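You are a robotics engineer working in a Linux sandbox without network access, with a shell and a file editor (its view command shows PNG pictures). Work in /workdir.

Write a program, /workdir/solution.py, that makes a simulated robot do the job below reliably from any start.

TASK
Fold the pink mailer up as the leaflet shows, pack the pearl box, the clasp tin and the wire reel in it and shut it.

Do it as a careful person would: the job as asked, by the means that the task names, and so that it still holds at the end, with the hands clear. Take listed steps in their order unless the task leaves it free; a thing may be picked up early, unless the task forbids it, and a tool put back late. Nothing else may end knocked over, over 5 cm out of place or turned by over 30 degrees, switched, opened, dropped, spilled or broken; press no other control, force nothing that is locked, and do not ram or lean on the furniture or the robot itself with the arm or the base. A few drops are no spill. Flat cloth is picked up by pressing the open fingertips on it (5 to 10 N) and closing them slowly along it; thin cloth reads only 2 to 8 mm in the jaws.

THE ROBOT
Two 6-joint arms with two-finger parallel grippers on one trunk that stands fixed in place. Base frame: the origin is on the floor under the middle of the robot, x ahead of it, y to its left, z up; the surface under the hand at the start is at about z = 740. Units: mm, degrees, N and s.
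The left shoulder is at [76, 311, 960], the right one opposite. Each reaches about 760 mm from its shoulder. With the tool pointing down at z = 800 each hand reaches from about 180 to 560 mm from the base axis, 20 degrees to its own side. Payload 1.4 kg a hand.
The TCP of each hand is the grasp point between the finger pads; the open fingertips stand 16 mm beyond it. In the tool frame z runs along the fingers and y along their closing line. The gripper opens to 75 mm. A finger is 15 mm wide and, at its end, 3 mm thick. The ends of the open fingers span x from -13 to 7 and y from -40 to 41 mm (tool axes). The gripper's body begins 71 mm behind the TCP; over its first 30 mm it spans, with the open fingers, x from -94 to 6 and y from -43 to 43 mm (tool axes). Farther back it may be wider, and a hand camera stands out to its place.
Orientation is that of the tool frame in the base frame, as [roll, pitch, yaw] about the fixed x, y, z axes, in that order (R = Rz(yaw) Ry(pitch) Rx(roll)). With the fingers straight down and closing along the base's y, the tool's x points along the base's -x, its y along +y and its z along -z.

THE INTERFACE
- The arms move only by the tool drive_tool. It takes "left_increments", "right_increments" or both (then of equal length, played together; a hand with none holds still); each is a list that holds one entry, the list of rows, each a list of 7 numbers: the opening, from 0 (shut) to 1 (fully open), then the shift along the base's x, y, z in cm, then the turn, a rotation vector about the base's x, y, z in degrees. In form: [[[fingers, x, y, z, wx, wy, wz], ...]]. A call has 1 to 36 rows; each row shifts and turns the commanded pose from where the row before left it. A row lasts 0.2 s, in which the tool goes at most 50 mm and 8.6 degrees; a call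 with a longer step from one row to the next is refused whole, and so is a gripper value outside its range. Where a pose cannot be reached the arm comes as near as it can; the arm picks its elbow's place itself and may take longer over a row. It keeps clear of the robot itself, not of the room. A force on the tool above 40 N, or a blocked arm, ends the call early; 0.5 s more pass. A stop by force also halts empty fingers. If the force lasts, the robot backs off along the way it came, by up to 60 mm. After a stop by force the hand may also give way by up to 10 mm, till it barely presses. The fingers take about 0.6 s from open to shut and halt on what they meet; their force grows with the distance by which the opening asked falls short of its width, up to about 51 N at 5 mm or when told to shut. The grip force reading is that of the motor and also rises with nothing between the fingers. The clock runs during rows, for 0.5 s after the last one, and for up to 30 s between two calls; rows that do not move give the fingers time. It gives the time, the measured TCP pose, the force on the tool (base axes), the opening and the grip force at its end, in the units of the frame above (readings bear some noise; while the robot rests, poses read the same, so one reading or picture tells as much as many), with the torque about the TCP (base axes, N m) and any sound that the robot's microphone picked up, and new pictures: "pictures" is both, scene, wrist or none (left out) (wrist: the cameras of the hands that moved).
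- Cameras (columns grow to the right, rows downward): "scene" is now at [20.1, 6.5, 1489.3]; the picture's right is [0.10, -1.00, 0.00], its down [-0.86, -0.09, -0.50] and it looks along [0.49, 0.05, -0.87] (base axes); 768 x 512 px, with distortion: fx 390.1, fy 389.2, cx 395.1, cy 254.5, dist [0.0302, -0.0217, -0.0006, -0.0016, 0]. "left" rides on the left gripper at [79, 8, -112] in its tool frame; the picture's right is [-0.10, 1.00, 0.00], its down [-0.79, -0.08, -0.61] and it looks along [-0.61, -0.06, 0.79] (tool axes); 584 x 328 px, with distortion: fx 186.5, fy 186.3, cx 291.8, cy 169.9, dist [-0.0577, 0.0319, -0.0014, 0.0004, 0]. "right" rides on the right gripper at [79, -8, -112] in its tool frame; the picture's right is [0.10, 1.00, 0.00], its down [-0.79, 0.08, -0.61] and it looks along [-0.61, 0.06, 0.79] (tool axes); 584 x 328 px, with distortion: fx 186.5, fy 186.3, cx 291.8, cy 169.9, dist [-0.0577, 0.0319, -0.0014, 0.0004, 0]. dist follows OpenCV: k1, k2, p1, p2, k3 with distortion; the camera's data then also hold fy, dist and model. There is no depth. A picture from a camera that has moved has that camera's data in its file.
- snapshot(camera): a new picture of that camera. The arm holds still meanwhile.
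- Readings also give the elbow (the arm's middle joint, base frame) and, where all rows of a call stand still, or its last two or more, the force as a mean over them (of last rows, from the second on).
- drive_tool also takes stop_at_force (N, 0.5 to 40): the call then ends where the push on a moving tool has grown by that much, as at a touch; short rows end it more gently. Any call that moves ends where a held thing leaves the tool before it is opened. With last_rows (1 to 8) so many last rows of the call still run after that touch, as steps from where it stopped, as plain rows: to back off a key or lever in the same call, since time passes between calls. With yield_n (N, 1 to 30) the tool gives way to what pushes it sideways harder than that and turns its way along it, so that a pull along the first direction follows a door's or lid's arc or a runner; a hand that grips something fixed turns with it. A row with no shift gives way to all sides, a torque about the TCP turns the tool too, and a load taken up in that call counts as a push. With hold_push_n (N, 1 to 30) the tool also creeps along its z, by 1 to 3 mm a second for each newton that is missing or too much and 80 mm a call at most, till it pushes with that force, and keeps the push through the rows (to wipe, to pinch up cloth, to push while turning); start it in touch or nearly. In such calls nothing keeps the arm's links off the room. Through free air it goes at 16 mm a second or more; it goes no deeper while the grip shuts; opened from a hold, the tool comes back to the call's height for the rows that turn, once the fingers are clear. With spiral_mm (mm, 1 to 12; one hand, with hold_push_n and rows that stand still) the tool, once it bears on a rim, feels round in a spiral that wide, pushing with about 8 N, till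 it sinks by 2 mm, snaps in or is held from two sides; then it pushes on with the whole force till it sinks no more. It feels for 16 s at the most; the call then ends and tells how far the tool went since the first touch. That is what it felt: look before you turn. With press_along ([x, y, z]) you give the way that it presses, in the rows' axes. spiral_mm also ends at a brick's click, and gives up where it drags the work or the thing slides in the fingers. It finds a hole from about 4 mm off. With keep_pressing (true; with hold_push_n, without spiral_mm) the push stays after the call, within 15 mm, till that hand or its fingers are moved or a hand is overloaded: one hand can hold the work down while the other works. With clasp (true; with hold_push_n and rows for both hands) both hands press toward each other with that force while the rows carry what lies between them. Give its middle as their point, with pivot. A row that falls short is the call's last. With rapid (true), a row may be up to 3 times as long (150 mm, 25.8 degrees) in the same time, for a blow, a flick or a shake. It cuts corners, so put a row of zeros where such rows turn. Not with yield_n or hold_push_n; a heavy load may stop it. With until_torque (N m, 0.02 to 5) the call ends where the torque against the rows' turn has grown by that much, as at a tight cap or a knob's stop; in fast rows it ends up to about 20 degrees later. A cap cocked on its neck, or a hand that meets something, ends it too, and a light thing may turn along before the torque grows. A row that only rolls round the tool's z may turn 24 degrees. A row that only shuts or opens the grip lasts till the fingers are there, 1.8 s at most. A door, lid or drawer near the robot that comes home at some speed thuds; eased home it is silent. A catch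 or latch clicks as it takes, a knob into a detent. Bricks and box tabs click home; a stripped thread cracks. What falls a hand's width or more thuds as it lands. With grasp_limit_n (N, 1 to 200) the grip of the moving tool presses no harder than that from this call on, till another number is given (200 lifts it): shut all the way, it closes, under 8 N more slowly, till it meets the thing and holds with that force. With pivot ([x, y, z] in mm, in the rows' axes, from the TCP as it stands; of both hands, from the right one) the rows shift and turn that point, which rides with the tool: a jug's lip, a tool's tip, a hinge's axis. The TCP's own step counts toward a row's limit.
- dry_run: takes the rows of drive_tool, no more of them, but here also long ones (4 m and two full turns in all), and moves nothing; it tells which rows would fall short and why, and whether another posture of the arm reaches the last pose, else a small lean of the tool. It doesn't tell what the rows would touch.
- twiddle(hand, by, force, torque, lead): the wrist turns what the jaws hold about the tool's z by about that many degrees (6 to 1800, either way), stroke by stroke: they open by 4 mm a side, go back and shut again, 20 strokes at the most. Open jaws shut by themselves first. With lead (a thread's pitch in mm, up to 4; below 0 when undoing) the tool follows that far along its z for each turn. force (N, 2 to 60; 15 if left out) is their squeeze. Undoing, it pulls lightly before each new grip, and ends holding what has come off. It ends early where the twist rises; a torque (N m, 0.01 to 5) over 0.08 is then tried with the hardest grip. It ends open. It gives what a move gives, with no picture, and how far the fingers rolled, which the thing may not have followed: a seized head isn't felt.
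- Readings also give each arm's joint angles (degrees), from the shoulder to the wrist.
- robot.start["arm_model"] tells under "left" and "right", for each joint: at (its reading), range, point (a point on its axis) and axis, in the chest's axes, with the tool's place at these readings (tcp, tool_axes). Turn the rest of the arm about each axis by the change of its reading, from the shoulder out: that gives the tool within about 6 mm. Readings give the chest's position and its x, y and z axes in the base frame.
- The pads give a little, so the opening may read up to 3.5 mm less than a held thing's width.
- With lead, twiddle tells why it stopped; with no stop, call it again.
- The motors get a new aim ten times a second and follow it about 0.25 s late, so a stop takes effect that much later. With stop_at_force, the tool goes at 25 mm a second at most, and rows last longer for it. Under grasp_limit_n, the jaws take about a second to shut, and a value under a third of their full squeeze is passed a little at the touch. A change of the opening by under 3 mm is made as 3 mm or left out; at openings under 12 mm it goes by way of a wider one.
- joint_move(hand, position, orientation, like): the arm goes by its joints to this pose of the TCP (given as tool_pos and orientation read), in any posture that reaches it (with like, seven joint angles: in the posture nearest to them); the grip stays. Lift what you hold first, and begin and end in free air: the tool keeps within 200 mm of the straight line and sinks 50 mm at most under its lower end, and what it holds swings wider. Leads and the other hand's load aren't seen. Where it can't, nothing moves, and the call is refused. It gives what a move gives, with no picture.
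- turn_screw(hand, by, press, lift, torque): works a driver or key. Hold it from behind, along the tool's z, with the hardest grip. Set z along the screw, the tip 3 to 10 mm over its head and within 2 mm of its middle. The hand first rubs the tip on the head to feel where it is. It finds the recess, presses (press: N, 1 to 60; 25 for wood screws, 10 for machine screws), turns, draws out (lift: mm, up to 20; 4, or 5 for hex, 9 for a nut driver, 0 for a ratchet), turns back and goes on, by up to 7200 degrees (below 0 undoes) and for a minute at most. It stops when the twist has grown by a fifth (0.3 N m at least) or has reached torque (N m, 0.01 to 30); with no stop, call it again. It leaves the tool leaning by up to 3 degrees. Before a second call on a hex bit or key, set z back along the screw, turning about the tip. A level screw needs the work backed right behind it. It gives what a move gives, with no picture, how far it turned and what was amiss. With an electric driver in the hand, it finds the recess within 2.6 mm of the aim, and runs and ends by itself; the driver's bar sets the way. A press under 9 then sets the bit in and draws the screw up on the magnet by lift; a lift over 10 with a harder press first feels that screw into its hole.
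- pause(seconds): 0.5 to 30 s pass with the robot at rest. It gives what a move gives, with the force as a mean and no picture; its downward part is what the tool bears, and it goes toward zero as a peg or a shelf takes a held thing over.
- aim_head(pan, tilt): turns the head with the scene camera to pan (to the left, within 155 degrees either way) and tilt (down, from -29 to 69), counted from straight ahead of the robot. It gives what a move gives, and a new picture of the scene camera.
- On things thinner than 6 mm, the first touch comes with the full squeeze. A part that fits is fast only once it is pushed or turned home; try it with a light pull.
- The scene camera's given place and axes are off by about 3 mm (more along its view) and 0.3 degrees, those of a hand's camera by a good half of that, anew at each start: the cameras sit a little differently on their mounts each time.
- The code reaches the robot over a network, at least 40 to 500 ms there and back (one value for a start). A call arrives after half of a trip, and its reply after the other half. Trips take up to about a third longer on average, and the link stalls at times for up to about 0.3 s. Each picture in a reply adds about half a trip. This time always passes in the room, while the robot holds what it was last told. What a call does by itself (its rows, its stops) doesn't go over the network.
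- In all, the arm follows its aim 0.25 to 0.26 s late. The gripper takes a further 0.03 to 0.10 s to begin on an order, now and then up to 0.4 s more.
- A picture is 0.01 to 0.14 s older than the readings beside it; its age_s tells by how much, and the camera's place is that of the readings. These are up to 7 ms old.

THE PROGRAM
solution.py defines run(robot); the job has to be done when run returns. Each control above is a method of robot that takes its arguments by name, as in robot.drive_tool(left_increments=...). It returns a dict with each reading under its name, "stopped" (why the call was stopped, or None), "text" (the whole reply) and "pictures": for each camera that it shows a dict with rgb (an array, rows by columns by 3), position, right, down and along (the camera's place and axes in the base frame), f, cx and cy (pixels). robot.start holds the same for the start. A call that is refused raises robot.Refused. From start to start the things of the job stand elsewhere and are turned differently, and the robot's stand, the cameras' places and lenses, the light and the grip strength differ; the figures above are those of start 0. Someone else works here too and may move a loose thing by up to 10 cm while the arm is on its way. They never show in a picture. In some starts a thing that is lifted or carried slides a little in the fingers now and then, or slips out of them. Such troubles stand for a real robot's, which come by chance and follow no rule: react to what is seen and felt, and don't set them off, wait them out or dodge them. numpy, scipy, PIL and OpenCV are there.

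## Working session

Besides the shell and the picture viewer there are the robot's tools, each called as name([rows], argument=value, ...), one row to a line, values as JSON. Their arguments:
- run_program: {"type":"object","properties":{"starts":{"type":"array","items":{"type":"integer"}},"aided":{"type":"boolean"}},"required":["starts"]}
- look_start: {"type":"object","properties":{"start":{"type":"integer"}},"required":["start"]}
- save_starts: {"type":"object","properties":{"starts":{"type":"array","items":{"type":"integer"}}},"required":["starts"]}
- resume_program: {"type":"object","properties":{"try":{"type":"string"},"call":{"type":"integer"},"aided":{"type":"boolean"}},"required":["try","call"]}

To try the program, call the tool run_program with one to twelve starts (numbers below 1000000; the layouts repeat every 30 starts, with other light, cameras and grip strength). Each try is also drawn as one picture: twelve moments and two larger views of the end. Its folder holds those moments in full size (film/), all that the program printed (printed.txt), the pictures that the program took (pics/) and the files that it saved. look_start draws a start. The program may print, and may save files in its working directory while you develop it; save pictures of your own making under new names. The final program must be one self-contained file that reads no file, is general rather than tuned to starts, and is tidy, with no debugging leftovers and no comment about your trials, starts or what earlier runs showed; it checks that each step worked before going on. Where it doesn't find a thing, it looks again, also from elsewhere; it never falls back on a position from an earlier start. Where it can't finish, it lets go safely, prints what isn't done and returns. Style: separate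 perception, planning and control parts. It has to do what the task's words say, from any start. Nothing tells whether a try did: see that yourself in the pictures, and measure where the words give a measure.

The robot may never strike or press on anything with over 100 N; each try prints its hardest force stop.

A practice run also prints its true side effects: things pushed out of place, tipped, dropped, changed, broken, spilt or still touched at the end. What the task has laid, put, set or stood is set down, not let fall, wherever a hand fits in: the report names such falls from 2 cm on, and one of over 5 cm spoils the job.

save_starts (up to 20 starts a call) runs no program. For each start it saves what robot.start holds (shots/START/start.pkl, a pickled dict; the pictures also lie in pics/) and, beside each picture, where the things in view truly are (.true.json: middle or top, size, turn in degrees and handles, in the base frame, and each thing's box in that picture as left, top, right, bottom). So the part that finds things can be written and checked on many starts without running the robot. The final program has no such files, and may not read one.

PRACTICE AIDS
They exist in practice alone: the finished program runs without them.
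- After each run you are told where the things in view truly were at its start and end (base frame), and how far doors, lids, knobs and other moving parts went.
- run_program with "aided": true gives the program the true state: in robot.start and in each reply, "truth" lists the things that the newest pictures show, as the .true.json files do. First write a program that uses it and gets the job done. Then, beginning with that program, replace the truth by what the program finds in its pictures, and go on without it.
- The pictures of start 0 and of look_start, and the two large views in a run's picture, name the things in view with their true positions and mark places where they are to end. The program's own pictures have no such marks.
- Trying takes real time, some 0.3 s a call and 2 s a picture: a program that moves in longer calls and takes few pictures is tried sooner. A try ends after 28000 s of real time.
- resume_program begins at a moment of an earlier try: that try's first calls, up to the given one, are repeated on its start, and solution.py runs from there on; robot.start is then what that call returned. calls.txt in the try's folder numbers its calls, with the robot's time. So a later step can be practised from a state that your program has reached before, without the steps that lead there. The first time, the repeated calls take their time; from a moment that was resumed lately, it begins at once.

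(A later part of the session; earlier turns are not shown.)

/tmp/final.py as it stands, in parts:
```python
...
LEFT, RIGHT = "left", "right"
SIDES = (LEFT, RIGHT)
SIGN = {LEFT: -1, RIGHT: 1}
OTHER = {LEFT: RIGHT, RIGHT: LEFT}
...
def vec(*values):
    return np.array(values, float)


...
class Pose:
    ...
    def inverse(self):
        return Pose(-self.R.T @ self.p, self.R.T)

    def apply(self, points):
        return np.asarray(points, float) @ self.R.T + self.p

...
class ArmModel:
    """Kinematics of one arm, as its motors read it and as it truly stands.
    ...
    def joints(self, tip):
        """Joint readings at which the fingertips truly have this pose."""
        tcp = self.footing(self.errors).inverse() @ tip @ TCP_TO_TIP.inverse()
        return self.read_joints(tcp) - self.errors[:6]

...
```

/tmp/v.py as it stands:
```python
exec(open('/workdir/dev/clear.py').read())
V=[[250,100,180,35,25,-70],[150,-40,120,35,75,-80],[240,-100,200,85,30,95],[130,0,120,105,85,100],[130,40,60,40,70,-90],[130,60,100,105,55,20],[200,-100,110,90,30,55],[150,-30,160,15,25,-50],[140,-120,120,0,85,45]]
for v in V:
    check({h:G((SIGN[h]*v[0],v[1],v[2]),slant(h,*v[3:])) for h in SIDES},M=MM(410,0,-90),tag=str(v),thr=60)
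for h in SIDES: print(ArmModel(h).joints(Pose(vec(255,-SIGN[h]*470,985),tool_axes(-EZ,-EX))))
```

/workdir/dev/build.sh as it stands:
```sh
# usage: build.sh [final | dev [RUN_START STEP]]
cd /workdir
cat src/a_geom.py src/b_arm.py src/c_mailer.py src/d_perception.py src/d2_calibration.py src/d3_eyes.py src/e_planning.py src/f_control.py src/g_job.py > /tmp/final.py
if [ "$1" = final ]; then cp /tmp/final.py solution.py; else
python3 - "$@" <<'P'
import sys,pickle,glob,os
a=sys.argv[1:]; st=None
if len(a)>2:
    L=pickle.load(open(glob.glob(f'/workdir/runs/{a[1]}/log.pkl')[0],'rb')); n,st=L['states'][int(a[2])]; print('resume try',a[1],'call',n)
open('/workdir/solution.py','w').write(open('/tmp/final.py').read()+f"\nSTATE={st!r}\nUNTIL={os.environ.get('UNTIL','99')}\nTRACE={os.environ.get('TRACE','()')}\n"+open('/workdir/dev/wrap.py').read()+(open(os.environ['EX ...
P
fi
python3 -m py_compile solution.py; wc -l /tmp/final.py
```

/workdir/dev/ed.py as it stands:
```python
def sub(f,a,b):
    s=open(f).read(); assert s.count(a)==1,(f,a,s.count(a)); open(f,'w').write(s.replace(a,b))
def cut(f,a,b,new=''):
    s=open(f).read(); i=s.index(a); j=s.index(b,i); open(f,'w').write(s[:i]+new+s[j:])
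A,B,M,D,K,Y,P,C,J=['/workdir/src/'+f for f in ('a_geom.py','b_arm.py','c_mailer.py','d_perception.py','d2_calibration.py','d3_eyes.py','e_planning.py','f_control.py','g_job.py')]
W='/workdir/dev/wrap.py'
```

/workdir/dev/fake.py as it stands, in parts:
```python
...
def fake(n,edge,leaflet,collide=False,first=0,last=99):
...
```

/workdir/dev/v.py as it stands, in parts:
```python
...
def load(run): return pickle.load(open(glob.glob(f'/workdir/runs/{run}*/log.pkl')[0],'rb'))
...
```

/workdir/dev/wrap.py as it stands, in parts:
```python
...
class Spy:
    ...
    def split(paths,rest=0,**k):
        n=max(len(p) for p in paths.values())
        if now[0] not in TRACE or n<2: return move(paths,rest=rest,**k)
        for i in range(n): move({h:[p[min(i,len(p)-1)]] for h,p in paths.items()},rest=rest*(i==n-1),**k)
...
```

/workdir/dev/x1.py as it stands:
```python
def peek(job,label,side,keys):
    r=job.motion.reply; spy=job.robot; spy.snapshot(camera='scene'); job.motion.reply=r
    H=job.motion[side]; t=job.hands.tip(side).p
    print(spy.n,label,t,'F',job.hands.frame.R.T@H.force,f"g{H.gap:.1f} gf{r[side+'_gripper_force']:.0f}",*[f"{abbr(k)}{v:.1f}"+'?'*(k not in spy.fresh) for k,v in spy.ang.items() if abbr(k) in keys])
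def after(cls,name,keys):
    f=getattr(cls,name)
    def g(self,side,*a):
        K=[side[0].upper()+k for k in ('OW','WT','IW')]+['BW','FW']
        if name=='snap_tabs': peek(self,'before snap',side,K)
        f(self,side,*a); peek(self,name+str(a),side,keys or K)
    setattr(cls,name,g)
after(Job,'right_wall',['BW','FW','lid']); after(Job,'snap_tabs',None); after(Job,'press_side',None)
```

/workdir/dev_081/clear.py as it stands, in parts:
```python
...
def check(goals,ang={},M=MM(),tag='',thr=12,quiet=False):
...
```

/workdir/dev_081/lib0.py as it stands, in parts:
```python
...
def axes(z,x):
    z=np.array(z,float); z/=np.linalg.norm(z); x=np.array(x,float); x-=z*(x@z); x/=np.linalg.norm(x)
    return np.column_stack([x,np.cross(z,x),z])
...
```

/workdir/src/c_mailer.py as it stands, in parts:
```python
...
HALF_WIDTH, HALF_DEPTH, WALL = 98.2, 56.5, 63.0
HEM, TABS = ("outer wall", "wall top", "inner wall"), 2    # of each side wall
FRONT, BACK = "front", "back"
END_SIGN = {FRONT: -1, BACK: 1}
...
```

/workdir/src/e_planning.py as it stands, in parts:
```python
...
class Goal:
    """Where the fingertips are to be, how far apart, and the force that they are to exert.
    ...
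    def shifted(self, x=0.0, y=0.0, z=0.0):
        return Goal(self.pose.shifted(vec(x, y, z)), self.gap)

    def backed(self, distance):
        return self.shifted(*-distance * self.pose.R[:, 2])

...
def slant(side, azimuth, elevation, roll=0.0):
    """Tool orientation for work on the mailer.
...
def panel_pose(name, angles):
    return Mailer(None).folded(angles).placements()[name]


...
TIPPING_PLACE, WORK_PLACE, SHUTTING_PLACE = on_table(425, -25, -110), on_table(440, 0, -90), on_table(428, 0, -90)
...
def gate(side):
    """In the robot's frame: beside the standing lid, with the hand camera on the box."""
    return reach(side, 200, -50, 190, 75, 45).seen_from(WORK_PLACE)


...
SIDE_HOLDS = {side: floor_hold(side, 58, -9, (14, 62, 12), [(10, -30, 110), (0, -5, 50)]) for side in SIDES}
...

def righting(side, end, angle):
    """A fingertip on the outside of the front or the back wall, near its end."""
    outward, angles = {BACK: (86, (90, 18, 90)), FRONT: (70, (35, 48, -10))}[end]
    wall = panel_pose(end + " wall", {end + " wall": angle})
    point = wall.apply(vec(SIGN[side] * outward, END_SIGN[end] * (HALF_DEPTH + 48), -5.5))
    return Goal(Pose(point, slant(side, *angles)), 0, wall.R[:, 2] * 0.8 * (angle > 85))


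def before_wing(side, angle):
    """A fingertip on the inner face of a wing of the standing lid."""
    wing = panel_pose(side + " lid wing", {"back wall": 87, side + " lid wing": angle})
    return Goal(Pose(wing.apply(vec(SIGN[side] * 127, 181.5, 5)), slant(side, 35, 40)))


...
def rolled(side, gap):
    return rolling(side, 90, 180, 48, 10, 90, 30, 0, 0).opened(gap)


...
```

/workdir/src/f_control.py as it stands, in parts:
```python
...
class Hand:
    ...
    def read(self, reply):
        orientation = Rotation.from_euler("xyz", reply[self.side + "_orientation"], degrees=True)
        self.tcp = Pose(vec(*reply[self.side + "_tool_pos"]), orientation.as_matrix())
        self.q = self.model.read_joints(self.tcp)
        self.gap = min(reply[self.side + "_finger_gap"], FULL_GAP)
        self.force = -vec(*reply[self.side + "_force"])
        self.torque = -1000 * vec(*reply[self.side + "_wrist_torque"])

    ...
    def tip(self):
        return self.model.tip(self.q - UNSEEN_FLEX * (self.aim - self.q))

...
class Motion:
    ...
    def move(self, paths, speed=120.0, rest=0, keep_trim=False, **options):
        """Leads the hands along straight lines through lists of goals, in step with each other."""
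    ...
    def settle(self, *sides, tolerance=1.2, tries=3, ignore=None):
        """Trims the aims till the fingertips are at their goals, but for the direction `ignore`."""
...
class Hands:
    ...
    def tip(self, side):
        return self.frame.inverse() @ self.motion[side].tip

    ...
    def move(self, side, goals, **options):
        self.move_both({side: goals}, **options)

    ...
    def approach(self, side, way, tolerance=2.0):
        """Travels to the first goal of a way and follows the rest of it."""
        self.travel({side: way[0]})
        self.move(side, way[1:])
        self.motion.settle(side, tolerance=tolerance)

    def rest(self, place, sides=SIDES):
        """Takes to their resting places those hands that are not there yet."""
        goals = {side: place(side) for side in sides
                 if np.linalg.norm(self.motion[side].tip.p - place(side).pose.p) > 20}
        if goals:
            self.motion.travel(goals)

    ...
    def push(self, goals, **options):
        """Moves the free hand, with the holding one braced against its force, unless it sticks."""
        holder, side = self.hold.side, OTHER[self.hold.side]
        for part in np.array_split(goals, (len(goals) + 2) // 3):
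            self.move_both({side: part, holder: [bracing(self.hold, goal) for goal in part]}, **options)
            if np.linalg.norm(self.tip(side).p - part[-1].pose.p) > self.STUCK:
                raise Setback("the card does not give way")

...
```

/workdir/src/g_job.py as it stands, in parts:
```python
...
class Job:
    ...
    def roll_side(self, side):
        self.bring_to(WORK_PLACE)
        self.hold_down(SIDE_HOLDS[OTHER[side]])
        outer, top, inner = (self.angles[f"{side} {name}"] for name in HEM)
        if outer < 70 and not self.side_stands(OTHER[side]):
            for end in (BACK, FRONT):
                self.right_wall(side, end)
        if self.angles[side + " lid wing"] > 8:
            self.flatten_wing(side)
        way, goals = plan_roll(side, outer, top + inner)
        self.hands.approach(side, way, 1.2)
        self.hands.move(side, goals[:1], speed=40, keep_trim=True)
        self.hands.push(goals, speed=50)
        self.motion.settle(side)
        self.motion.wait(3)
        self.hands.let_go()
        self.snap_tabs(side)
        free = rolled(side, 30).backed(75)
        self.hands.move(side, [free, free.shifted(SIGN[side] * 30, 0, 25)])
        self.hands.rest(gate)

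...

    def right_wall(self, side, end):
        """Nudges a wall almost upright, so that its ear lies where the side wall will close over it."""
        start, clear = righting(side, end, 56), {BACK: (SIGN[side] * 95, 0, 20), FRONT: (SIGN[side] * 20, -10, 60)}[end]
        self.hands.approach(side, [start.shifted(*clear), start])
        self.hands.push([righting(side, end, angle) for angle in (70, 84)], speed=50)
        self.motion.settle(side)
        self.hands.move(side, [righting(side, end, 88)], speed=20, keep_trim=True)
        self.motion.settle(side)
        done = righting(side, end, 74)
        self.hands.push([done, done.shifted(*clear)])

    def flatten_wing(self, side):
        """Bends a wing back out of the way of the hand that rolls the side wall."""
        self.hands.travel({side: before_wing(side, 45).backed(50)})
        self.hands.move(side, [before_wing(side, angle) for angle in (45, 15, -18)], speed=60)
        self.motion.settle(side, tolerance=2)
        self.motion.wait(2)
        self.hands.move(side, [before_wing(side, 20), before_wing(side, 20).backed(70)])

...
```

resume_program(try="105_start0", call=409, aided=true)

```text
start 0: the program ran to its end; ended at 1224 s after 220 calls; force stops 1, the hardest at 40 N; side effects: mailer left back ear is still touched; mailer left dust is still touched; picture: runs/111_start0/film.png
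truly, at the start (base frame, mm): pink mailer middle [439.0, -56.0, 741.0], turned -143.0 degrees; pearl box middle [451.0, 373.0, 748.0], turned -125.0 degrees; pink mailer inside top [441.0, -59.0, 743.0], turned -143.0 degrees; clasp tin middle [552.0, 259.0, 748.0], turned -92.0 degrees; wire reel middle [483.0, -372.0, 748.0], turned -82.0 degrees; pink mailer right outer wall middle [335.0, -135.0, 741.0], turned to -0.0 degrees (shut 90.0, open 0.0); pink mailer right front ear middle [291.0, -60.0, 741.0], turned to -0.0 degrees (shut 90.0, open 0.0); pink mailer right wall top middle [308.0, -156.0, 741.0], turned to -0.0 degrees (shut 90.0, open 0.0); pink mailer right inner wall middle [281.0, -177.0, 741.0], turned to -0.0 degrees (shut 90.0, open 0.0); pink mailer right back ear middle [396.0, -198.0, 741.0], turned to 0.0 degrees (shut 90.0, open 0.0); pink mailer front wall middle [385.0, 13.0, 741.0], turned to 0.0 degrees (shut 90.0, open 0.0); pink mailer back wall middle [492.0, -126.0, 741.0], turned to -0.0 degrees (shut 90.0, open 0.0); pink mailer right lid wing middle [457.0, -262.0, 741.0], turned to 0.0 degrees (shut 90.0, open 0.0); pink mailer lid middle [545.0, -195.0, 741.0], turned to -0.0 degrees (shut 90.0, open 0.0); pink mailer left front ear middle [481.0, 86.0, 741.0], turned to -0.0 degrees (shut 90.0, open 0.0); pink mailer left outer wall middle [542.0, 23.0, 741.0], turned to -0.0 degrees (shut 90.0, open 0.0)
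truly, at the end (base frame, mm): pink mailer middle [297.0, 128.0, 914.0], turned -128.0 degrees; pearl box middle [444.0, 435.0, 748.0], turned -160.0 degrees; pink mailer inside top [300.0, 126.0, 916.0], turned -128.0 degrees; clasp tin middle [562.0, 433.0, 748.0], turned -80.0 degrees; wire reel middle [476.0, -440.0, 748.0], turned -91.0 degrees; pink mailer left back ear middle [391.0, 187.0, 957.0], turned to 70.3 degrees (shut 90.0, open 0.0); pink mailer left outer wall middle [377.0, 231.0, 912.0], turned to 0.1 degrees (shut 90.0, open 0.0); pink mailer left wall top middle [398.0, 259.0, 912.0], turned to -0.3 degrees (shut 90.0, open 0.0); pink mailer left front ear middle [326.0, 238.0, 939.0], turned to 69.2 degrees (shut 90.0, open 0.0); pink mailer left inner wall middle [417.0, 286.0, 921.0], turned to 18.7 degrees (shut 90.0, open 0.0); pink mailer left lid wing middle [414.0, 171.0, 1043.0], turned to 42.8 degrees (shut 90.0, open 0.0); pink mailer back wall middle [346.0, 91.0, 956.0], turned to 68.7 degrees (shut 90.0, open 0.0); pink mailer front wall middle [245.0, 169.0, 932.0], turned to 80.1 degrees (shut 90.0, open 0.0); pink mailer lid middle [362.0, 80.0, 1040.0], turned to -4.3 degrees (shut 90.0, open 0.0); pink mailer right back ear middle [268.0, 32.0, 960.0], turned to 90.2 degrees (shut 90.0, open 0.0); pink mailer right front ear middle [204.0, 79.0, 941.0], turned to 85.7 degrees (shut 90.0, open 0.0)
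truly, parts that move: pink mailer right outer wall turns from 90 (shut) to 0 (open) degrees: -0 at the start, -0 to 1.1 on the way, 0.7 at the end; pink mailer right front ear turns from 90 (shut) to 0 (open) degrees: -0 at the start, -0 to 88.7 on the way, 85.7 at the end; pink mailer right wall top turns from 90 (shut) to 0 (open) degrees: -0 at the start, -0 to 0.3 on the way, 0.2 at the end; pink mailer right inner wall turns from 90 (shut) to 0 (open) degrees: -0 at the start, -0 to 18.6 on the way, 18.5 at the end; pink mailer right back ear turns from 90 (shut) to 0 (open) degrees: 0 at the start, 0 to 90.6 on the way, 90.2 at the end; pink mailer front wall turns from 90 (shut) to 0 (open) degrees: 0 at the start, 0 to 90.2 on the way, 80.1 at the end; pink mailer back wall turns from 90 (shut) to 0 (open) degrees: -0 at the start, -0 to 92.4 on the way, 68.7 at the end; pink mailer right lid wing turns from 90 (shut) to 0 (open) degrees: 0 at the start, -2.5 to 0 on the way, -2.3 at the end
429 right_wall('back',) [-182.   71.   72.] F [-4.  7. -1.] g0.0 gf39 FW78.4 BW90.0 lid-12.7
 ! 430 right_wall stopped in row 24 (right hand): the force on the tool passed its limit at 40 N (the readings are from after th
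 setback 430 right_wall stopped in row 24 (right hand): the force on the tool passed
 ! 461 right_wall left hand out of reach, approached as far as the arm can: row 6 (row 6: joint 4 at its end (1 is at the should
 setback 461 right_wall a pose is out of reach
495 right_wall('back',) [-184.   73.   67.] F [-4.  7. -0.] g0.0 gf39 FW78.5 BW92.4 lid-1.8
 ! 496 right_wall the right forearm leant on something, up to 5 N
509 right_wall('front',) [-88. -84. 106.] F [-1.  1.  2.] g0.0 gf39 FW74.7 BW92.4 lid-1.1
 ! 531 roll_side stopped in row 6 (left hand): the held thing left the tool; the commanded pose is now the measured one
 setback 531 roll_side stopped in row 6 (left hand): the held thing left the tool; 
575 right_wall('back',) [-181.   58.   75.] F [-4.  6. -2.] g0.0 gf39 FW87.3 BW92.4 lid-3.0
 ! 576 right_wall the right forearm leant on something, up to 6 N
591 right_wall('front',) [-91. -86. 108.] F [-1. -2.  1.] g0.0 gf39 FW80.1 BW92.4 lid-0.6
615 before snap [-83.  -3.  21.] F [ 0.  1. -1.] g32.8 gf48 FW80.1 BW67.9 LOW0.1 LIW18.7 LWT-0.3
624 snap_tabs() [-95.  -8.  17.] F [-1. -1.  0.] g32.6 gf26 FW80.1 BW68.6 LOW0.1 LIW18.7 LWT-0.3
FAILED step 7 629 Failure('the left side wall does not lock')
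calls 629 t 1221 cpu 20
```

```bash
cd /workdir && python3 dev/v.py 111 409 432 lr FW,BW,lid,LLW; ls runs/111_start0/pics | head -30
```

```text
410 hold_down l[-200 -50 191] e[0 -1 1] F[-1 0 0] g0 r[68 -37 115] e[0 2 2] F[-1 1 0] g0 => [441, -3] -90 t0 BW84 FW78 LLW0 lid-12
412 hold_down l[-200 -50 191] e[0 -1 1] F[0 -1 0] g0 r[59 -9 10] e[1 0 1] F[0 0 -1] g0
413 hold_down l[-200 -50 191] e[0 -1 1] F[0 0 0] g0 r[60 -11 6] e[2 -2 3] F[0 2 -4] g0
414 hold_down l[-200 -50 191] e[0 -1 1] F[0 0 0] g0 r[60 -10 7] e[2 -1 4] F[0 2 -17] g0
415 right_wal l[-180 86 54] e[1 -2 -4] F[2 -6 2] g0 r[60 -10 7] e[2 -1 4] F[-1 3 -17] g0
416 right_wal l[-183 99 58] e[-2 11 0] F[-2 -1 1] g0 r[60 -10 7] e[2 -1 4] F[-1 3 -16] g0
417 right_wal l[-180 79 55] e[1 -9 -3] F[2 -5 2] g0 r[60 -10 7] e[2 -1 4] F[-1 1 -17] g0
418 right_wal l[-87 88 46] e[-1 0 8] F[2 -6 3] g0 r[60 -10 7] e[2 -1 4] F[0 2 -16] g0
419 right_wal l[-85 88 44] e[1 1 5] F[0 0 0] g0 r[60 -10 7] e[2 -1 4] F[-1 2 -17] g0
420 right_wal l[-86 87 39] e[0 -1 1] F[0 1 0] g0 r[60 -10 7] e[2 -1 4] F[-2 2 -17] g0
421 right_wal l[-88 65 54] e[-2 -2 5] F[1 -5 2] g0 r[60 -10 7] e[2 -1 4] F[1 1 -15] g0
422 right_wal l[-87 68 52] e[-1 2 3] F[1 -1 -1] g0 r[60 -10 7] e[2 -1 4] F[-1 2 -16] g0
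423 right_wal l[-85 66 48] e[1 -1 -1] F[0 -1 0] g0 r[60 -10 7] e[2 -1 4] F[-1 1 -16] g0
424 right_wal l[-87 67 50] e[-1 0 2] F[-1 5 -1] g0 r[60 -10 7] e[2 -1 4] F[0 2 -16] g0
425 right_wal l[-85 63 49] e[1 -1 0] F[1 -6 2] g0 r[60 -10 7] e[2 -1 4] F[-1 2 -17] g0
426 right_wal l[-86 62 49] e[0 -1 -1] F[0 -1 0] g0 r[60 -10 7] e[2 -1 4] F[0 3 -16] g0
427 right_wal l[-86 63 49] e[0 -1 0] F[2 -1 0] g0 r[60 -10 7] e[2 -1 4] F[0 2 -16] g0
428 right_wal l[-182 71 72] e[-1 -4 6] F[-4 7 -1] g0 r[60 -10 7] e[2 -1 4] F[-2 3 -16] g0 => [442, -3] -90 t0 BW90 FW78 LLW0 lid-13
430 right_wal l[-102 -20 76] e[-12 78 -23] F[-1 -1 0] g0 r[58 -4 11] e[0 5 8] F[1 -2 2] g0
431 attempt l[-100 -24 76] e[0 0 0] F[-1 -1 -1] g0 r[60 -7 8] e[0 0 0] F[-1 0 0] g0
432 attempt l[-130 -40 172] e[1 -2 -1] F[0 2 2] g0 r[60 -7 7] e[0 0 0] F[0 0 0] g0
462_right.json
462_right.png
464_scene.json
464_scene.png
482_scene.json
482_scene.png
491_scene.json
491_scene.png
492_left.json
492_left.png
493_right.json
493_right.png
495_scene.json
495_scene.png
522_scene.json
522_scene.png
523_left.json
523_left.png
524_right.json
524_right.png
526_scene.json
526_scene.png
548_scene.json
548_scene.png
562_scene.json
562_scene.png
592_scene.json
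592_scene.png
593_left.json
593_left.png
```

```bash
cd /workdir && cat > /tmp/e.py <<'E'
exec(open('/workdir/dev/ed.py').read())
cut(J,'    def right_wall(','    def flatten_wing','''    def right_wall(self, side, end):
        """Nudges a wall almost upright, so that its ear lies where the side wall will close over it."""
        s, start, done = SIGN[side], righting(side, end, 56), righting(side, end, 74)
        clear, top = {BACK: ((s * 110, 0, 25), 85.5), FRONT: ((s * 20, -10, 60), 88)}[end]
        self.hands.approach(side, [start.shifted(*clear), start], 4)
        self.hands.push([righting(side, end, angle) for angle in (70, top - 5)], speed=50)
        self.motion.settle(side)
        self.hands.move(side, [righting(side, end, top)], speed=20, keep_trim=True)
        self.motion.settle(side)
        self.hands.push([done, done.shifted(*clear)])
        self.hands.rest(gate, [side])

''')
E
python3 /tmp/e.py; EXP=dev/x1.py UNTIL=8 sh dev/build.sh dev 105_start0 7
```

```text
resume try 105_start0 call 409
2227 /tmp/final.py
```

resume_program(try="105_start0", call=409, aided=true)

```text
start 0: the program ran to its end; ended at 1118 s after 129 calls; force stops 0; side effects: mailer left side is still touched; mailer left inner is still touched; picture: runs/112_start0/film.png
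truly, at the start (base frame, mm): pink mailer middle [439.0, -56.0, 741.0], turned -143.0 degrees; pearl box middle [451.0, 373.0, 748.0], turned -125.0 degrees; pink mailer inside top [441.0, -59.0, 743.0], turned -143.0 degrees; clasp tin middle [552.0, 259.0, 748.0], turned -92.0 degrees; wire reel middle [483.0, -372.0, 748.0], turned -82.0 degrees; pink mailer right outer wall middle [335.0, -135.0, 741.0], turned to -0.0 degrees (shut 90.0, open 0.0); pink mailer right front ear middle [291.0, -60.0, 741.0], turned to -0.0 degrees (shut 90.0, open 0.0); pink mailer right wall top middle [308.0, -156.0, 741.0], turned to -0.0 degrees (shut 90.0, open 0.0); pink mailer right inner wall middle [281.0, -177.0, 741.0], turned to -0.0 degrees (shut 90.0, open 0.0); pink mailer right back ear middle [396.0, -198.0, 741.0], turned to 0.0 degrees (shut 90.0, open 0.0); pink mailer front wall middle [385.0, 13.0, 741.0], turned to 0.0 degrees (shut 90.0, open 0.0); pink mailer back wall middle [492.0, -126.0, 741.0], turned to -0.0 degrees (shut 90.0, open 0.0); pink mailer right lid wing middle [457.0, -262.0, 741.0], turned to 0.0 degrees (shut 90.0, open 0.0); pink mailer lid middle [545.0, -195.0, 741.0], turned to -0.0 degrees (shut 90.0, open 0.0); pink mailer left front ear middle [481.0, 86.0, 741.0], turned to -0.0 degrees (shut 90.0, open 0.0); pink mailer left outer wall middle [542.0, 23.0, 741.0], turned to -0.0 degrees (shut 90.0, open 0.0)
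truly, at the end (base frame, mm): pink mailer middle [304.0, 165.0, 913.0], turned -165.0 degrees; pearl box middle [444.0, 435.0, 748.0], turned -160.0 degrees; pink mailer inside top [305.0, 161.0, 914.0], turned -165.0 degrees; clasp tin middle [562.0, 433.0, 748.0], turned -80.0 degrees; wire reel middle [476.0, -440.0, 748.0], turned -91.0 degrees; pink mailer left front ear middle [386.0, 224.0, 947.0], turned to 89.9 degrees (shut 90.0, open 0.0); pink mailer left outer wall middle [398.0, 190.0, 946.0], turned to 90.3 degrees (shut 90.0, open 0.0); pink mailer left inner wall middle [392.0, 189.0, 950.0], turned to 118.0 degrees (shut 90.0, open 0.0); pink mailer left wall top middle [394.0, 190.0, 979.0], turned to 61.7 degrees (shut 90.0, open 0.0); pink mailer left back ear middle [403.0, 158.0, 945.0], turned to 89.8 degrees (shut 90.0, open 0.0); pink mailer front wall middle [288.0, 224.0, 943.0], turned to 82.7 degrees (shut 90.0, open 0.0); pink mailer back wall middle [317.0, 110.0, 945.0], turned to 88.9 degrees (shut 90.0, open 0.0); pink mailer left lid wing middle [426.0, 125.0, 1032.0], turned to 0.1 degrees (shut 90.0, open 0.0); pink mailer lid middle [319.0, 97.0, 1030.0], turned to -13.5 degrees (shut 90.0, open 0.0); pink mailer right front ear middle [201.0, 176.0, 944.0], turned to 87.7 degrees (shut 90.0, open 0.0); pink mailer right back ear middle [219.0, 110.0, 942.0], turned to 89.7 degrees (shut 90.0, open 0.0)
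truly, parts that move: pink mailer right outer wall turns from 90 (shut) to 0 (open) degrees: -0 at the start, -0 to 0.9 on the way, 0.9 at the end; pink mailer right front ear turns from 90 (shut) to 0 (open) degrees: -0 at the start, -0 to 88.7 on the way, 87.7 at the end; pink mailer right wall top turns from 90 (shut) to 0 (open) degrees: -0 at the start, -0 to 0.3 on the way, 0.2 at the end; pink mailer right inner wall turns from 90 (shut) to 0 (open) degrees: -0 at the start, -0 to 18.6 on the way, 18.5 at the end; pink mailer right back ear turns from 90 (shut) to 0 (open) degrees: 0 at the start, 0 to 90.6 on the way, 89.7 at the end; pink mailer front wall turns from 90 (shut) to 0 (open) degrees: 0 at the start, 0 to 92.4 on the way, 82.7 at the end; pink mailer back wall turns from 90 (shut) to 0 (open) degrees: -0 at the start, -0 to 92.4 on the way, 88.9 at the end; pink mailer right lid wing turns from 90 (shut) to 0 (open) degrees: 0 at the start, -2.5 to 0 on the way, -2.3 at the end
 ! 419 right_wall left hand out of reach, approached as far as the arm can: row 3 (row 3: joint 4 at its end (1 is at the should
 setback 419 right_wall a pose is out of reach
 ! 449 right_wall left hand out of reach, approached as far as the arm can: row 6 (row 6: joint 4 at its end (1 is at the should
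 setback 449 right_wall a pose is out of reach
483 right_wall('back',) [-201.  -48.  190.] F [-1.  2.  1.] g0.0 gf39 FW78.4 BW92.4 lid-12.0
494 right_wall('front',) [-200.  -47.  190.] F [-1.  2.  2.] g0.0 gf39 FW87.3 BW92.3 lid-12.0
511 before snap [-83. -12.  16.] F [ 0. -0. -1.] g32.8 gf1 FW87.3 BW91.2 LOW88.3 LIW88.5 LWT69.2
533 snap_tabs() [-96.  -9.  16.] F [0. 0. 0.] g30.4 gf1 FW86.4 BW90.2 LOW88.5 LIW101.8 LWT57.5
FAILED step 7 538 Failure('the mailer cannot be slid into place')
calls 538 t 1115 cpu 15
```

```bash
cd /workdir && python3 dev/v.py 112 415 421 l FW,BW,lid,LLW;  python3 dev/v.py 112 445 450 l FW,BW,lid,LLW; python3 dev/v.py 112 460 535 l FW,BW,lid,LOW,LWT,LIW; grep -v "^--" runs/112_start0/verbose.txt | cut -c1-200
```

```text
415 hold_down l[-200 -50 191] e[0 -1 1] F[1 -1 0] g0
416 hold_down l[-200 -51 191] e[0 -1 1] F[0 -2 -1] g0
417 right_wal l[-194 82 17] e[2 -5 -46] F[-1 -1 2] g0
418 right_wal l[-195 83 18] e[1 -5 -45] F[0 -3 2] g0
419 right_wal l[-196 80 32] e[0 -7 -31] F[-4 4 0] g0
420 attempt l[-182 71 26] e[14 -9 -6] F[-2 1 1] g0
421 attempt l[-258 83 7] e[9 4 -78] F[-4 4 -1] g0
445 right_wal l[-87 70 48] e[-1 0 0] F[0 -2 0] g0
446 right_wal l[-86 59 40] e[0 -6 -9] F[2 -5 3] g0
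447 right_wal l[-86 67 51] e[0 1 2] F[1 -3 1] g0
448 right_wal l[-86 66 49] e[0 1 1] F[0 -1 1] g0
449 right_wal l[-189 72 74] e[7 -3 3] F[-4 6 -1] g0
450 attempt l[-170 54 69] e[18 -18 -5] F[-1 1 1] g0
460 hold_down l[-200 -49 190] e[0 -1 0] F[0 1 0] g0 => [441, -2] -90 t0 BW92 FW78 LIW19? LOW0? LWT0? lid-12
462 hold_down l[-200 -49 190] e[0 0 0] F[0 1 0] g0
463 hold_down l[-200 -49 190] e[0 0 0] F[0 0 0] g0
464 hold_down l[-200 -49 190] e[0 0 0] F[1 2 0] g0
465 hold_down l[-200 -49 190] e[0 0 0] F[0 1 1] g0
466 right_wal l[-195 90 28] e[1 2 -35] F[1 -6 4] g0
467 right_wal l[-199 98 36] e[-3 10 -27] F[-3 2 1] g0
468 right_wal l[-194 71 49] e[2 -17 -14] F[2 -6 3] g0
469 right_wal l[-87 81 51] e[-1 -7 13] F[1 -7 3] g0
470 right_wal l[-84 82 46] e[2 -6 8] F[-1 5 -2] g0
471 right_wal l[-86 86 40] e[0 -2 1] F[-1 2 0] g0
472 right_wal l[-85 62 60] e[1 -8 12] F[1 -5 3] g0
473 right_wal l[-85 65 55] e[1 -5 8] F[1 -5 2] g0
474 right_wal l[-85 70 51] e[1 0 3] F[0 3 -1] g0
475 right_wal l[-86 70 48] e[0 0 0] F[1 -5 1] g0
476 right_wal l[-87 63 46] e[-1 -3 -3] F[0 -2 1] g0
477 right_wal l[-87 66 51] e[-1 0 2] F[-2 5 -2] g0
478 right_wal l[-85 67 51] e[1 2 3] F[-1 5 -2] g0
479 right_wal l[-84 67 50] e[2 1 1] F[1 -2 0] g0
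480 right_wal l[-196 75 73] e[0 0 2] F[-5 6 -1] g0
481 right_wal l[-201 -56 202] e[0 -8 12] F[0 -2 0] g0
482 right_wal l[-201 -48 190] e[0 0 0] F[-1 2 1] g0 => [442, -2] -90 t0 BW92 FW78 LIW19? LOW0? LWT0? lid-12
484 right_wal l[-90 -97 101] e[0 1 2] F[0 -2 0] g0
485 right_wal l[-70 -88 40] e[0 0 2] F[1 -1 -1] g0
486 right_wal l[-70 -70 48] e[0 -2 0] F[0 1 0] g0
487 right_wal l[-71 -68 48] e[-1 0 -1] F[-1 0 0] g0
488 right_wal l[-71 -62 50] e[-1 2 1] F[1 3 0] g0
489 right_wal l[-70 -62 50] e[0 2 1] F[1 2 0] g0
490 right_wal l[-69 -63 50] e[1 1 0] F[0 0 0] g0
491 right_wal l[-69 -63 50] e[1 1 1] F[0 1 0] g0
492 right_wal l[-90 -85 106] e[0 0 0] F[1 1 0] g0
493 right_wal l[-200 -47 190] e[1 1 0] F[-1 2 2] g0 => [442, -2] -90 t0 BW92 FW87 LIW19? LOW0? LWT0? lid-12
495 roll_side l[-254 -7 70] e[1 1 0] F[-1 3 -1] g0
496 roll_side l[-246 -8 10] e[-1 0 2] F[-1 2 -1] g0
497 roll_side l[-244 -8 6] e[1 0 -2] F[-1 1 0] g0
498 roll_side l[-245 -8 7] e[0 0 -1] F[-1 2 -1] g0
499 roll_side l[-218 -9 5] e[-1 -1 -3] F[2 -3 3] g0
500 roll_side l[-177 -8 75] e[-1 0 -1] F[0 2 0] g0
501 roll_side l[-135 -7 84] e[0 1 3] F[1 -3 1] g30
502 roll_side l[-99 -6 69] e[2 -3 2] F[1 0 2] g58
503 roll_side l[-77 -3 39] e[5 5 6] F[3 3 -3] g40
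504 roll_side l[-80 -5 25] e[5 3 4] F[1 -1 -2] g33
505 roll_side l[-81 -8 20] e[4 0 -1] F[-1 -1 -1] g33
506 roll_side l[-83 -8 18] e[2 0 -2] F[-1 -1 -1] g33
507 roll_side l[-83 -11 17] e[2 -3 -4] F[0 -1 1] g33
508 roll_side l[-83 -11 16] e[2 -3 -4] F[0 -1 0] g33
509 roll_side l[-83 -11 16] e[2 -3 -4] F[0 -1 -1] g33
510 roll_side l[-83 -12 16] e[2 -4 -4] F[0 0 -1] g33 => [442, -1] -89 t0 BW91 FW87 LIW88 LOW88 LWT69 lid-12
512 snap_tabs l[-103 -11 16] e[-9 -3 -1] F[-1 0 -1] g9
513 snap_tabs l[-103 -11 16] e[-9 -3 -1] F[-1 0 -1] g9
514 snap_tabs l[-105 -9 6] e[-10 -1 -10] F[-2 2 -14] g9
515 snap_tabs l[-106 -11 11] e[-11 -3 -5] F[0 0 2] g9
516 snap_tabs l[-107 -13 12] e[-13 -5 -5] F[0 0 1] g30
517 snap_tabs l[-101 -12 14] e[-6 -4 -2] F[2 1 0] g30
518 snap_tabs l[-93 -8 17] e[2 0 0] F[-1 -1 0] g30
519 snap_tabs l[-92 -8 18] e[3 0 1] F[0 0 1] g8
520 snap_tabs l[-93 -8 17] e[2 0 1] F[0 -1 0] g9
521 snap_tabs l[-94 -9 9] e[0 -1 -7] F[0 4 -14] g9
522 snap_tabs l[-94 -9 15] e[1 -1 -2] F[-1 0 0] g9
523 snap_tabs l[-93 -9 15] e[2 -1 -1] F[0 0 3] g30
524 snap_tabs l[-92 -6 21] e[3 2 4] F[-2 -3 1] g30
525 snap_tabs l[-93 -6 19] e[2 2 2] F[2 2 0] g30
526 snap_tabs l[-93 -7 18] e[2 1 2] F[0 0 0] g30
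527 snap_tabs l[-95 -7 18] e[-1 1 1] F[0 0 1] g9
528 snap_tabs l[-95 -7 18] e[-1 1 1] F[-1 0 0] g9
529 snap_tabs l[-98 -5 6] e[-3 3 -10] F[-2 2 -12] g9
530 snap_tabs l[-99 -9 11] e[-5 -1 -6] F[2 1 2] g9
531 snap_tabs l[-98 -8 13] e[-3 0 -4] F[-1 -1 1] g30
532 snap_tabs l[-96 -9 16] e[-1 -1 -1] F[0 0 0] g30 => [445, 11] -90 t1 BW90 FW86 LIW102 LOW88 LWT58 lid-12
534 roll_side l[-125 -49 106] e[0 -3 0] F[2 2 0] g30
535 roll_side l[-201 -48 191] e[-1 1 1] F[2 -4 1] g8
 setback 419 right_wall ('a pose is out of reach',)
429 attempt [440.  -0.] -90 d[-2.  3.] -0 t0 LOW -1/0 LWT 10/0 LIW 8/19 BW 84/84 FW 79/78 lid -13/-13 LLW 0/0
 setback 449 right_wall ('a pose is out of reach',)
459 attempt [440.   0.] -90 d[-1.  2.] 0 t0 LOW -2/0 LWT 15/0 LIW 5/19 BW 91/92 FW 79/78 lid -10/-12 LLW 2/0
538 attempt [362. 170.] -177 d[58.  5.] -12 t1 LOW -21/90 LWT 16/62 LIW 18/118 BW 132/89 FW 31/83 lid 3/-14 LLW 2/0
```

```bash
cd /workdir && cat > /tmp/q.py <<'E'
exec(open('/workdir/dev/fake.py').read().split("if __name__")[0])
def rb(side,angle,az,el,roll,rad=48,past=11):
    wall = panel_pose("back wall", {"back wall": angle}); axes=slant(side,az,el,roll)
    corner=wall.apply(vec(SIGN[side]*96, HALF_DEPTH+rad, -1.5))
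    return Goal(Pose(corner+axes[:,2]*past-4*axes[:,0], axes))
for az in (60,70,80):
  for el in (24,32,40):
    for roll in (90,):
      side=LEFT; o=f'{az} {el} {roll}'
      for a,wall,sh in ((60,78,(-90,-20,40)),(60,78,(0,0,0)),(86,86,(0,0,0))):
        g=rb(side,a,az,el,roll).shifted(*sh); res=[]
        for lid in (-12,4):
          ang={'back wall':wall,'lid':lid,'front wall':80,**{f'{s} {e} ear':88 for s in SIDES for e in(BACK,FRONT)},'left inner wall':18,'right inner wall':18}
          res+=[(round(d),n) for d,n in check({side:g,OTHER[side]:SIDE_HOLDS[OTHER[side]].goal},ang,WORK_PLACE,quiet=True) if d<14 and n[:2]!='r.' and 'joint' not in n and not('finger' in n and 'back' in n and a>80)]
        o+=f' | q{ArmModel(side).joints(WORK_PLACE@g.pose)[2:5]} {sorted(res)[:1]}'
      print(o)
E
python3 /tmp/q.py | cut -c1-220
```

```text
60 24 90 | q[111. -18.  33.] [] | q[106. -34.  42.] [(10, 'l.body-left lid wing')] | q[113. -37.  42.] [(13, 'l.body-left lid wing')]
60 32 90 | q[107.  -4.  40.] [] | q[103. -19.  47.] [(1, 'l.body-left lid wing')] | q[109. -22.  48.] [(4, 'l.body-left lid wing')]
60 40 90 | q[103.   8.  47.] [] | q[98. -5. 53.] [(-11, 'l.body-left lid wing')] | q[105.  -8.  53.] [(-8, 'l.body-left lid wing')]
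70 24 90 | q[97.  5. 27.] [] | q[ 95. -17.  34.] [(8, 'l.body-left lid wing')] | q[102. -21.  34.] [(10, 'l.body-left lid wing')]
70 32 90 | q[94. 16. 35.] [] | q[92. -3. 41.] [(0, 'l.body-left lid wing')] | q[99. -6. 41.] [(2, 'l.body-left lid wing')]
70 40 90 | q[91. 24. 43.] [] | q[87.  9. 47.] [(-11, 'l.body-left lid wing')] | q[95.  6. 48.] [(-13, 'l.body-left lid wing')]
80 24 90 | q[79. 34. 24.] [] | q[80.  6. 28.] [(7, 'l.body-left lid wing')] | q[88.  2. 28.] [(8, 'l.body-left lid wing')]
80 32 90 | q[78. 38. 32.] [] | q[77. 17. 35.] [(-2, 'l.body-left lid wing')] | q[85. 13. 36.] [(-2, 'l.body-left lid wing')]
80 40 90 | q[76. 42. 41.] [] | q[73. 26. 43.] [(-23, 'l.body-left lid wing')] | q[82. 22. 43.] [(-27, 'l.body-left lid wing')]
```

```bash
cd /workdir && cat > /tmp/e.py <<'E'
exec(open('/workdir/dev/ed.py').read())
cut(P,'def righting(','def before_wing','''def righting(side, end, angle):
    """A fingertip on the front wall, or a finger's flank round the corner of the back wall."""
    outward, angles, past = {BACK: (96, (62, 21, 90), 11), FRONT: (70, (35, 48, -10), 0)}[end]
    wall, axes = panel_pose(end + " wall", {end + " wall": angle}), slant(side, *angles)
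    point = wall.apply(vec(SIGN[side] * outward, END_SIGN[end] * (HALF_DEPTH + 47), -5.5))
    return Goal(Pose(point + past * axes[:, 2], axes), 0, wall.R[:, 2] * 0.8 * (angle > 85))


''')
cut(J,'    def right_wall(','    def flatten_wing','''    def right_wall(self, side, end):
        """Nudges a wall almost upright, so that its ear lies where the side wall will close over it."""
        s, start, done = SIGN[side], righting(side, end, 60), righting(side, end, 74)
        clear, top = {BACK: ((s * 65, -15, 10), 86), FRONT: ((s * 20, -10, 60), 88)}[end]
        self.hands.approach(side, [start.shifted(*clear), start], 3)
        self.hands.push([righting(side, end, angle) for angle in (70, top - 6)], speed=50)
        self.motion.settle(side)
        self.hands.move(side, [righting(side, end, top)], speed=20, keep_trim=True)
        self.motion.settle(side)
        self.hands.push([done, done.shifted(*clear)])
        self.hands.rest(gate, [side])

''')
sub(J,'''        free = rolled(side, 30).backed(75)
        self.hands.move(side, [free, free.shifted(SIGN[side] * 30, 0, 25)])
''','''        free = rolled(side, 30 if self.motion.clicks >= TABS else 60)
        self.hands.move(side, [free], rest=3, keep_trim=True)
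        self.hands.move(side, [free.backed(75), free.backed(75).shifted(SIGN[side] * 30, 0, 25)])
''')
E
python3 /tmp/e.py; EXP=dev/x1.py UNTIL=8 sh dev/build.sh dev 105_start0 7
cat > /tmp/q.py <<'E'
exec(open('/workdir/dev/fake.py').read().split("if __name__")[0])
ang={'back wall':78,'lid':-12,'front wall':80,**{f'{s} {e} ear':88 for s in SIDES for e in(BACK,FRONT)},'left inner wall':18,'right inner wall':18}
side=LEFT; m=ArmModel(side); g=righting(side,BACK,60).shifted(-65,-15,10); q0=m.joints(gate(side).pose); q1=m.joints(WORK_PLACE@g.pose)
for s in np.linspace(0,1,6):
    check({side:Goal(WORK_PLACE.inverse()@m.tip(q0+s*(q1-q0)))},ang,WORK_PLACE,thr=25)
check({side:righting(side,BACK,60)},ang,WORK_PLACE,thr=25)
E
python3 /tmp/q.py
```

```text
resume try 105_start0 call 409
2228 /tmp/final.py
  l q[  2.   4. 113.  46.  47. -67.] mg42 wind0 | 
  l q[  1.  14. 112.  31.  44. -43.] mg42 wind0 | 
  l q[ -0.  24. 112.  16.  41. -19.] mg39 wind0 | 
  l q[ -1.  34. 111.   0.  38.   4.] mg36 wind0 | 
  l q[ -2.  44. 110. -15.  35.  28.] mg33 wind0 | 
  l q[ -3.  54. 109. -30.  32.  52.] mg30 wind0 | l.body-left inner wall 17
  l q[  5.  58. 105. -38.  39.  62.] mg37 wind0 | l.finger-left back ear 16, l.finger-back wall 16, l.body-left lid wing 19, l.body-left inner wall 19, l.finger-left lid wing 20, l.body-left wall top 24, l.finger-lid 25
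```

resume_program(try="105_start0", call=409, aided=true)

```text
start 0: the program ran to its end; ended at 1022 s after 91 calls; force stops 0; side effects: mailer right side is still touched; mailer right inner is still touched; picture: runs/113_start0/film.png
truly, at the start (base frame, mm): pink mailer middle [439.0, -56.0, 741.0], turned -143.0 degrees; pearl box middle [451.0, 373.0, 748.0], turned -125.0 degrees; pink mailer inside top [441.0, -59.0, 743.0], turned -143.0 degrees; clasp tin middle [552.0, 259.0, 748.0], turned -92.0 degrees; wire reel middle [483.0, -372.0, 748.0], turned -82.0 degrees; pink mailer right outer wall middle [335.0, -135.0, 741.0], turned to -0.0 degrees (shut 90.0, open 0.0); pink mailer right front ear middle [291.0, -60.0, 741.0], turned to -0.0 degrees (shut 90.0, open 0.0); pink mailer right wall top middle [308.0, -156.0, 741.0], turned to -0.0 degrees (shut 90.0, open 0.0); pink mailer right inner wall middle [281.0, -177.0, 741.0], turned to -0.0 degrees (shut 90.0, open 0.0); pink mailer right back ear middle [396.0, -198.0, 741.0], turned to 0.0 degrees (shut 90.0, open 0.0); pink mailer front wall middle [385.0, 13.0, 741.0], turned to 0.0 degrees (shut 90.0, open 0.0); pink mailer back wall middle [492.0, -126.0, 741.0], turned to -0.0 degrees (shut 90.0, open 0.0); pink mailer right lid wing middle [457.0, -262.0, 741.0], turned to 0.0 degrees (shut 90.0, open 0.0); pink mailer lid middle [545.0, -195.0, 741.0], turned to -0.0 degrees (shut 90.0, open 0.0); pink mailer left front ear middle [481.0, 86.0, 741.0], turned to -0.0 degrees (shut 90.0, open 0.0); pink mailer left outer wall middle [542.0, 23.0, 741.0], turned to -0.0 degrees (shut 90.0, open 0.0)
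truly, at the end (base frame, mm): pink mailer middle [311.0, -176.0, 875.0], turned -14.0 degrees; pearl box middle [444.0, 435.0, 748.0], turned -160.0 degrees; pink mailer inside top [312.0, -172.0, 876.0], turned -14.0 degrees; clasp tin middle [562.0, 433.0, 748.0], turned -80.0 degrees; wire reel middle [476.0, -440.0, 748.0], turned -91.0 degrees; pink mailer right front ear middle [387.0, -225.0, 929.0], turned to 89.4 degrees (shut 90.0, open 0.0); pink mailer right outer wall middle [399.0, -194.0, 926.0], turned to 89.0 degrees (shut 90.0, open 0.0); pink mailer right inner wall middle [386.0, -191.0, 926.0], turned to 86.2 degrees (shut 90.0, open 0.0); pink mailer right wall top middle [391.0, -189.0, 957.0], turned to 81.7 degrees (shut 90.0, open 0.0); pink mailer right back ear middle [404.0, -163.0, 921.0], turned to 89.4 degrees (shut 90.0, open 0.0); pink mailer front wall middle [290.0, -226.0, 912.0], turned to 88.0 degrees (shut 90.0, open 0.0); pink mailer right lid wing middle [414.0, -113.0, 1003.0], turned to -2.4 degrees (shut 90.0, open 0.0); pink mailer back wall middle [320.0, -116.0, 899.0], turned to 88.2 degrees (shut 90.0, open 0.0); pink mailer lid middle [310.0, -88.0, 980.0], turned to -12.7 degrees (shut 90.0, open 0.0); pink mailer left inner wall middle [218.0, -150.0, 888.0], turned to 98.8 degrees (shut 90.0, open 0.0); pink mailer left wall top middle [209.0, -144.0, 917.0], turned to 80.4 degrees (shut 90.0, open 0.0)
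truly, parts that move: pink mailer right outer wall turns from 90 (shut) to 0 (open) degrees: -0 at the start, -0 to 90.4 on the way, 89 at the end; pink mailer right front ear turns from 90 (shut) to 0 (open) degrees: -0 at the start, -0 to 89.9 on the way, 89.4 at the end; pink mailer right wall top turns from 90 (shut) to 0 (open) degrees: -0 at the start, -0 to 99.2 on the way, 81.7 at the end; pink mailer right inner wall turns from 90 (shut) to 0 (open) degrees: -0 at the start, -0 to 88.4 on the way, 86.2 at the end; pink mailer right back ear turns from 90 (shut) to 0 (open) degrees: 0 at the start, 0 to 90.6 on the way, 89.4 at the end; pink mailer front wall turns from 90 (shut) to 0 (open) degrees: 0 at the start, 0 to 92.4 on the way, 88 at the end; pink mailer back wall turns from 90 (shut) to 0 (open) degrees: -0 at the start, -0 to 88.2 on the way, 88.2 at the end; pink mailer right lid wing turns from 90 (shut) to 0 (open) degrees: 0 at the start, -2.5 to 0 on the way, -2.4 at the end
428 right_wall('back',) [-200.  -50.  191.] F [ 1. -2.  2.] g0.0 gf39 FW78.4 BW85.4 lid-12.5
440 right_wall('front',) [-201.  -50.  190.] F [-1. -1.  0.] g0.0 gf39 FW87.3 BW85.3 lid-12.4
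455 before snap [-82. -11.  17.] F [-0. -1. -2.] g32.4 gf1 FW87.2 BW86.0 LOW89.8 LIW57.1 LWT98.3
 ! 458 snap_tabs heard: click, click
461 snap_tabs() [-108.  -14.   11.] F [ 0. -0.  1.] g30.2 gf0 FW87.8 BW87.8 LOW89.6 LIW98.9 LWT80.4
490 before snap [ 83. -10.  17.] F [ 1. -1. -0.] g33.2 gf1 ROW89.9 RWT98.7 RIW56.2 FW88.0 BW88.0
 ! 491 snap_tabs stopped in row 3 (right hand): the held thing left the tool; the commanded pose is now the measured one
 setback 491 snap_tabs stopped in row 3 (right hand): the held thing left the tool;
FAILED step 8 500 Failure('the mailer cannot be slid into place')
calls 500 t 1019 cpu 11
```

```bash
cd /workdir && python3 dev/v.py 113 486 500 r FW,BW,lid,ROW,RWT,RIW; python3 - <<'E'
import pickle
L=pickle.load(open('/workdir/runs/113_start0/log.pkl','rb'))['log']
for e in L:
    if e['n'] in (491,492): print(e['r']['text'])
E
```

```text
486 roll_side r[82 -9 17] e[-3 -1 -3] F[1 -1 0] g33
487 roll_side r[82 -9 17] e[-3 -1 -4] F[2 0 0] g33
488 roll_side r[83 -9 17] e[-2 -1 -4] F[1 -1 -1] g33
489 roll_side r[83 -10 17] e[-2 -2 -4] F[1 -1 0] g33 => [441, 9] -91 t0 BW88 FW88 lid-12 RIW56 ROW90 RWT99
491 snap_tabs r[99 -6 21] e[4 2 4] F[0 -1 0] g20
492 attempt r[96 -7 20] e[-4 0 0] F[1 0 0] g20
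493 attempt r[96 -7 20] e[-4 0 0] F[0 0 -1] g20
494 attempt r[96 -6 20] e[-4 0 0] F[0 0 -1] g20
495 attempt r[93 -5 21] e[-3 1 1] F[0 -1 -1] g34
496 attempt r[96 -43 113] e[0 1 -2] F[1 0 3] g34
497 attempt r[214 -49 186] e[2 0 -4] F[0 -1 1] g16 => [311, -176] -14 t14 BW88 FW88 lid-13 RIW85 ROW89 RWT83
time_s: 1003.5
left_tool_pos: [397.4, 75.2, 875.1]
left_orientation: [-170.7, 29.0, 179.6]
left_force: [0.5, -0.4, -0.3]
left_mean force: [1.07, 0.05, 0.21]
left_wrist_torque: [-0.02, -0.06, 0.0]
left_finger_gap: 0.0
left_gripper_force: 37.2
left_joint angles: [33.7, 16.0, 0.0, 113.5, 21.0, 97.4, 28.9]
left_elbow: [137.1, 248.9, 1214.0]
right_tool_pos: [430.8, -92.5, 772.3]
right_orientation: [-177.0, 28.9, -179.2]
right_force: [0.8, 0.0, 0.4]
right_mean force: [1.58, 0.44, 0.59]
right_wrist_torque: [0.35, 0.03, 0.05]
right_finger_gap: 19.6
right_gripper_force: 11.5
right_joint angles: [33.3, 36.0, 0.0, 109.3, 11.3, 107.6, 29.5]
right_elbow: [205.8, -204.1, 1174.2]
right joints allow a turn about the tool's z of: [90.0, -150.0]
chest position: [0.0, 0.0, 960.1]
chest axes: [[1.0, 0.0, 0.0], [0.0, 1.0, 0.0], [0.0, 0.0, 1.0]]
head pan, tilt: [0.1, 54.9]
stopped in row 3 (right hand): the held thing left the tool; the commanded pose is now the measured one
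time_s: 1004.7
left_tool_pos: [397.6, 75.5, 875.0]
left_orientation: [-170.7, 29.0, 179.6]
left_force: [1.5, 0.1, -1.1]
left_mean force: [-0.47, 0.29, 0.22]
left_wrist_torque: [0.01, 0.0, 0.01]
left_finger_gap: 0.0
left_gripper_force: 36.9
left_joint angles: [33.7, 16.0, 0.0, 113.6, 20.9, 97.3, 28.9]
left_elbow: [137.1, 248.9, 1214.0]
right_tool_pos: [431.1, -89.0, 771.9]
right_orientation: [-177.9, 29.0, -179.5]
right_force: [-0.1, 0.6, 0.4]
right_mean force: [0.14, -0.07, -0.39]
right_wrist_torque: [0.13, 0.05, 0.02]
right_finger_gap: 20.4
right_gripper_force: 6.9
right_joint angles: [33.4, 36.0, 0.0, 109.4, 10.8, 107.1, 29.7]
right_elbow: [205.8, -204.1, 1174.2]
left joints allow a turn about the tool's z of: [150.0, -90.0]
chest position: [0.0, 0.0, 960.1]
chest axes: [[1.0, 0.0, 0.0], [0.0, 1.0, 0.0], [0.0, 0.0, 1.0]]
head pan, tilt: [0.1, 54.9]
```

```bash
cd /workdir && python3 dev/v.py 111 529 534 lr FW; python3 - <<'E'
import pickle,glob
for f in sorted(glob.glob('/workdir/runs/*/log.pkl')):
    L=pickle.load(open(f,'rb'))
    if not isinstance(L,dict): continue
    for e in L['log']:
        if e['r'].get('stopped') and 'held' in e['r']['stopped']: print(f.split('/')[-2],e['n'],e['where'],e['r']['stopped'][:70],[e['r'][s+'_finger_gap'] for s in('left','right')])
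E
```

```text
529 roll_side l[-88 -12 16] e[-3 -4 -4] F[0 -3 3] g35 r[59 -13 6] e[1 -4 3] F[-1 1 -15] g0
530 roll_side l[-88 -12 16] e[-3 -4 -4] F[2 -1 1] g35 r[59 -13 6] e[1 -4 3] F[-1 1 -13] g0
531 roll_side l[-79 -9 20] e[6 -1 -1] F[0 0 2] g33 r[60 -13 6] e[1 0 0] F[0 -1 0] g0
532 attempt l[-80 -8 19] e[-1 0 -1] F[0 1 0] g47 r[60 -14 6] e[0 0 0] F[-1 1 1] g0
533 attempt l[-81 -47 113] e[0 -1 -2] F[-1 0 2] g47 r[60 -14 6] e[0 0 0] F[1 1 1] g0
534 attempt l[-201 -54 189] e[0 -1 -1] F[1 -3 0] g0 r[60 -14 6] e[0 0 0] F[0 0 0] g0
095_start8 446 finish stopped in row 11 (left hand): the held thing left the tool; the comma [2.2, 0.0]
105_start3 433 roll_side stopped in row 3 (right hand): the held thing left the tool; the comma [0.0, 19.9]
105_start3 499 pick stopped in row 2 (left hand): the held thing left the tool; the comman [18.0, 0.0]
111_start0 531 roll_side stopped in row 6 (left hand): the held thing left the tool; the comman [32.8, 0.0]
113_start0 491 snap_tabs stopped in row 3 (right hand): the held thing left the tool; the comma [0.0, 19.6]
```

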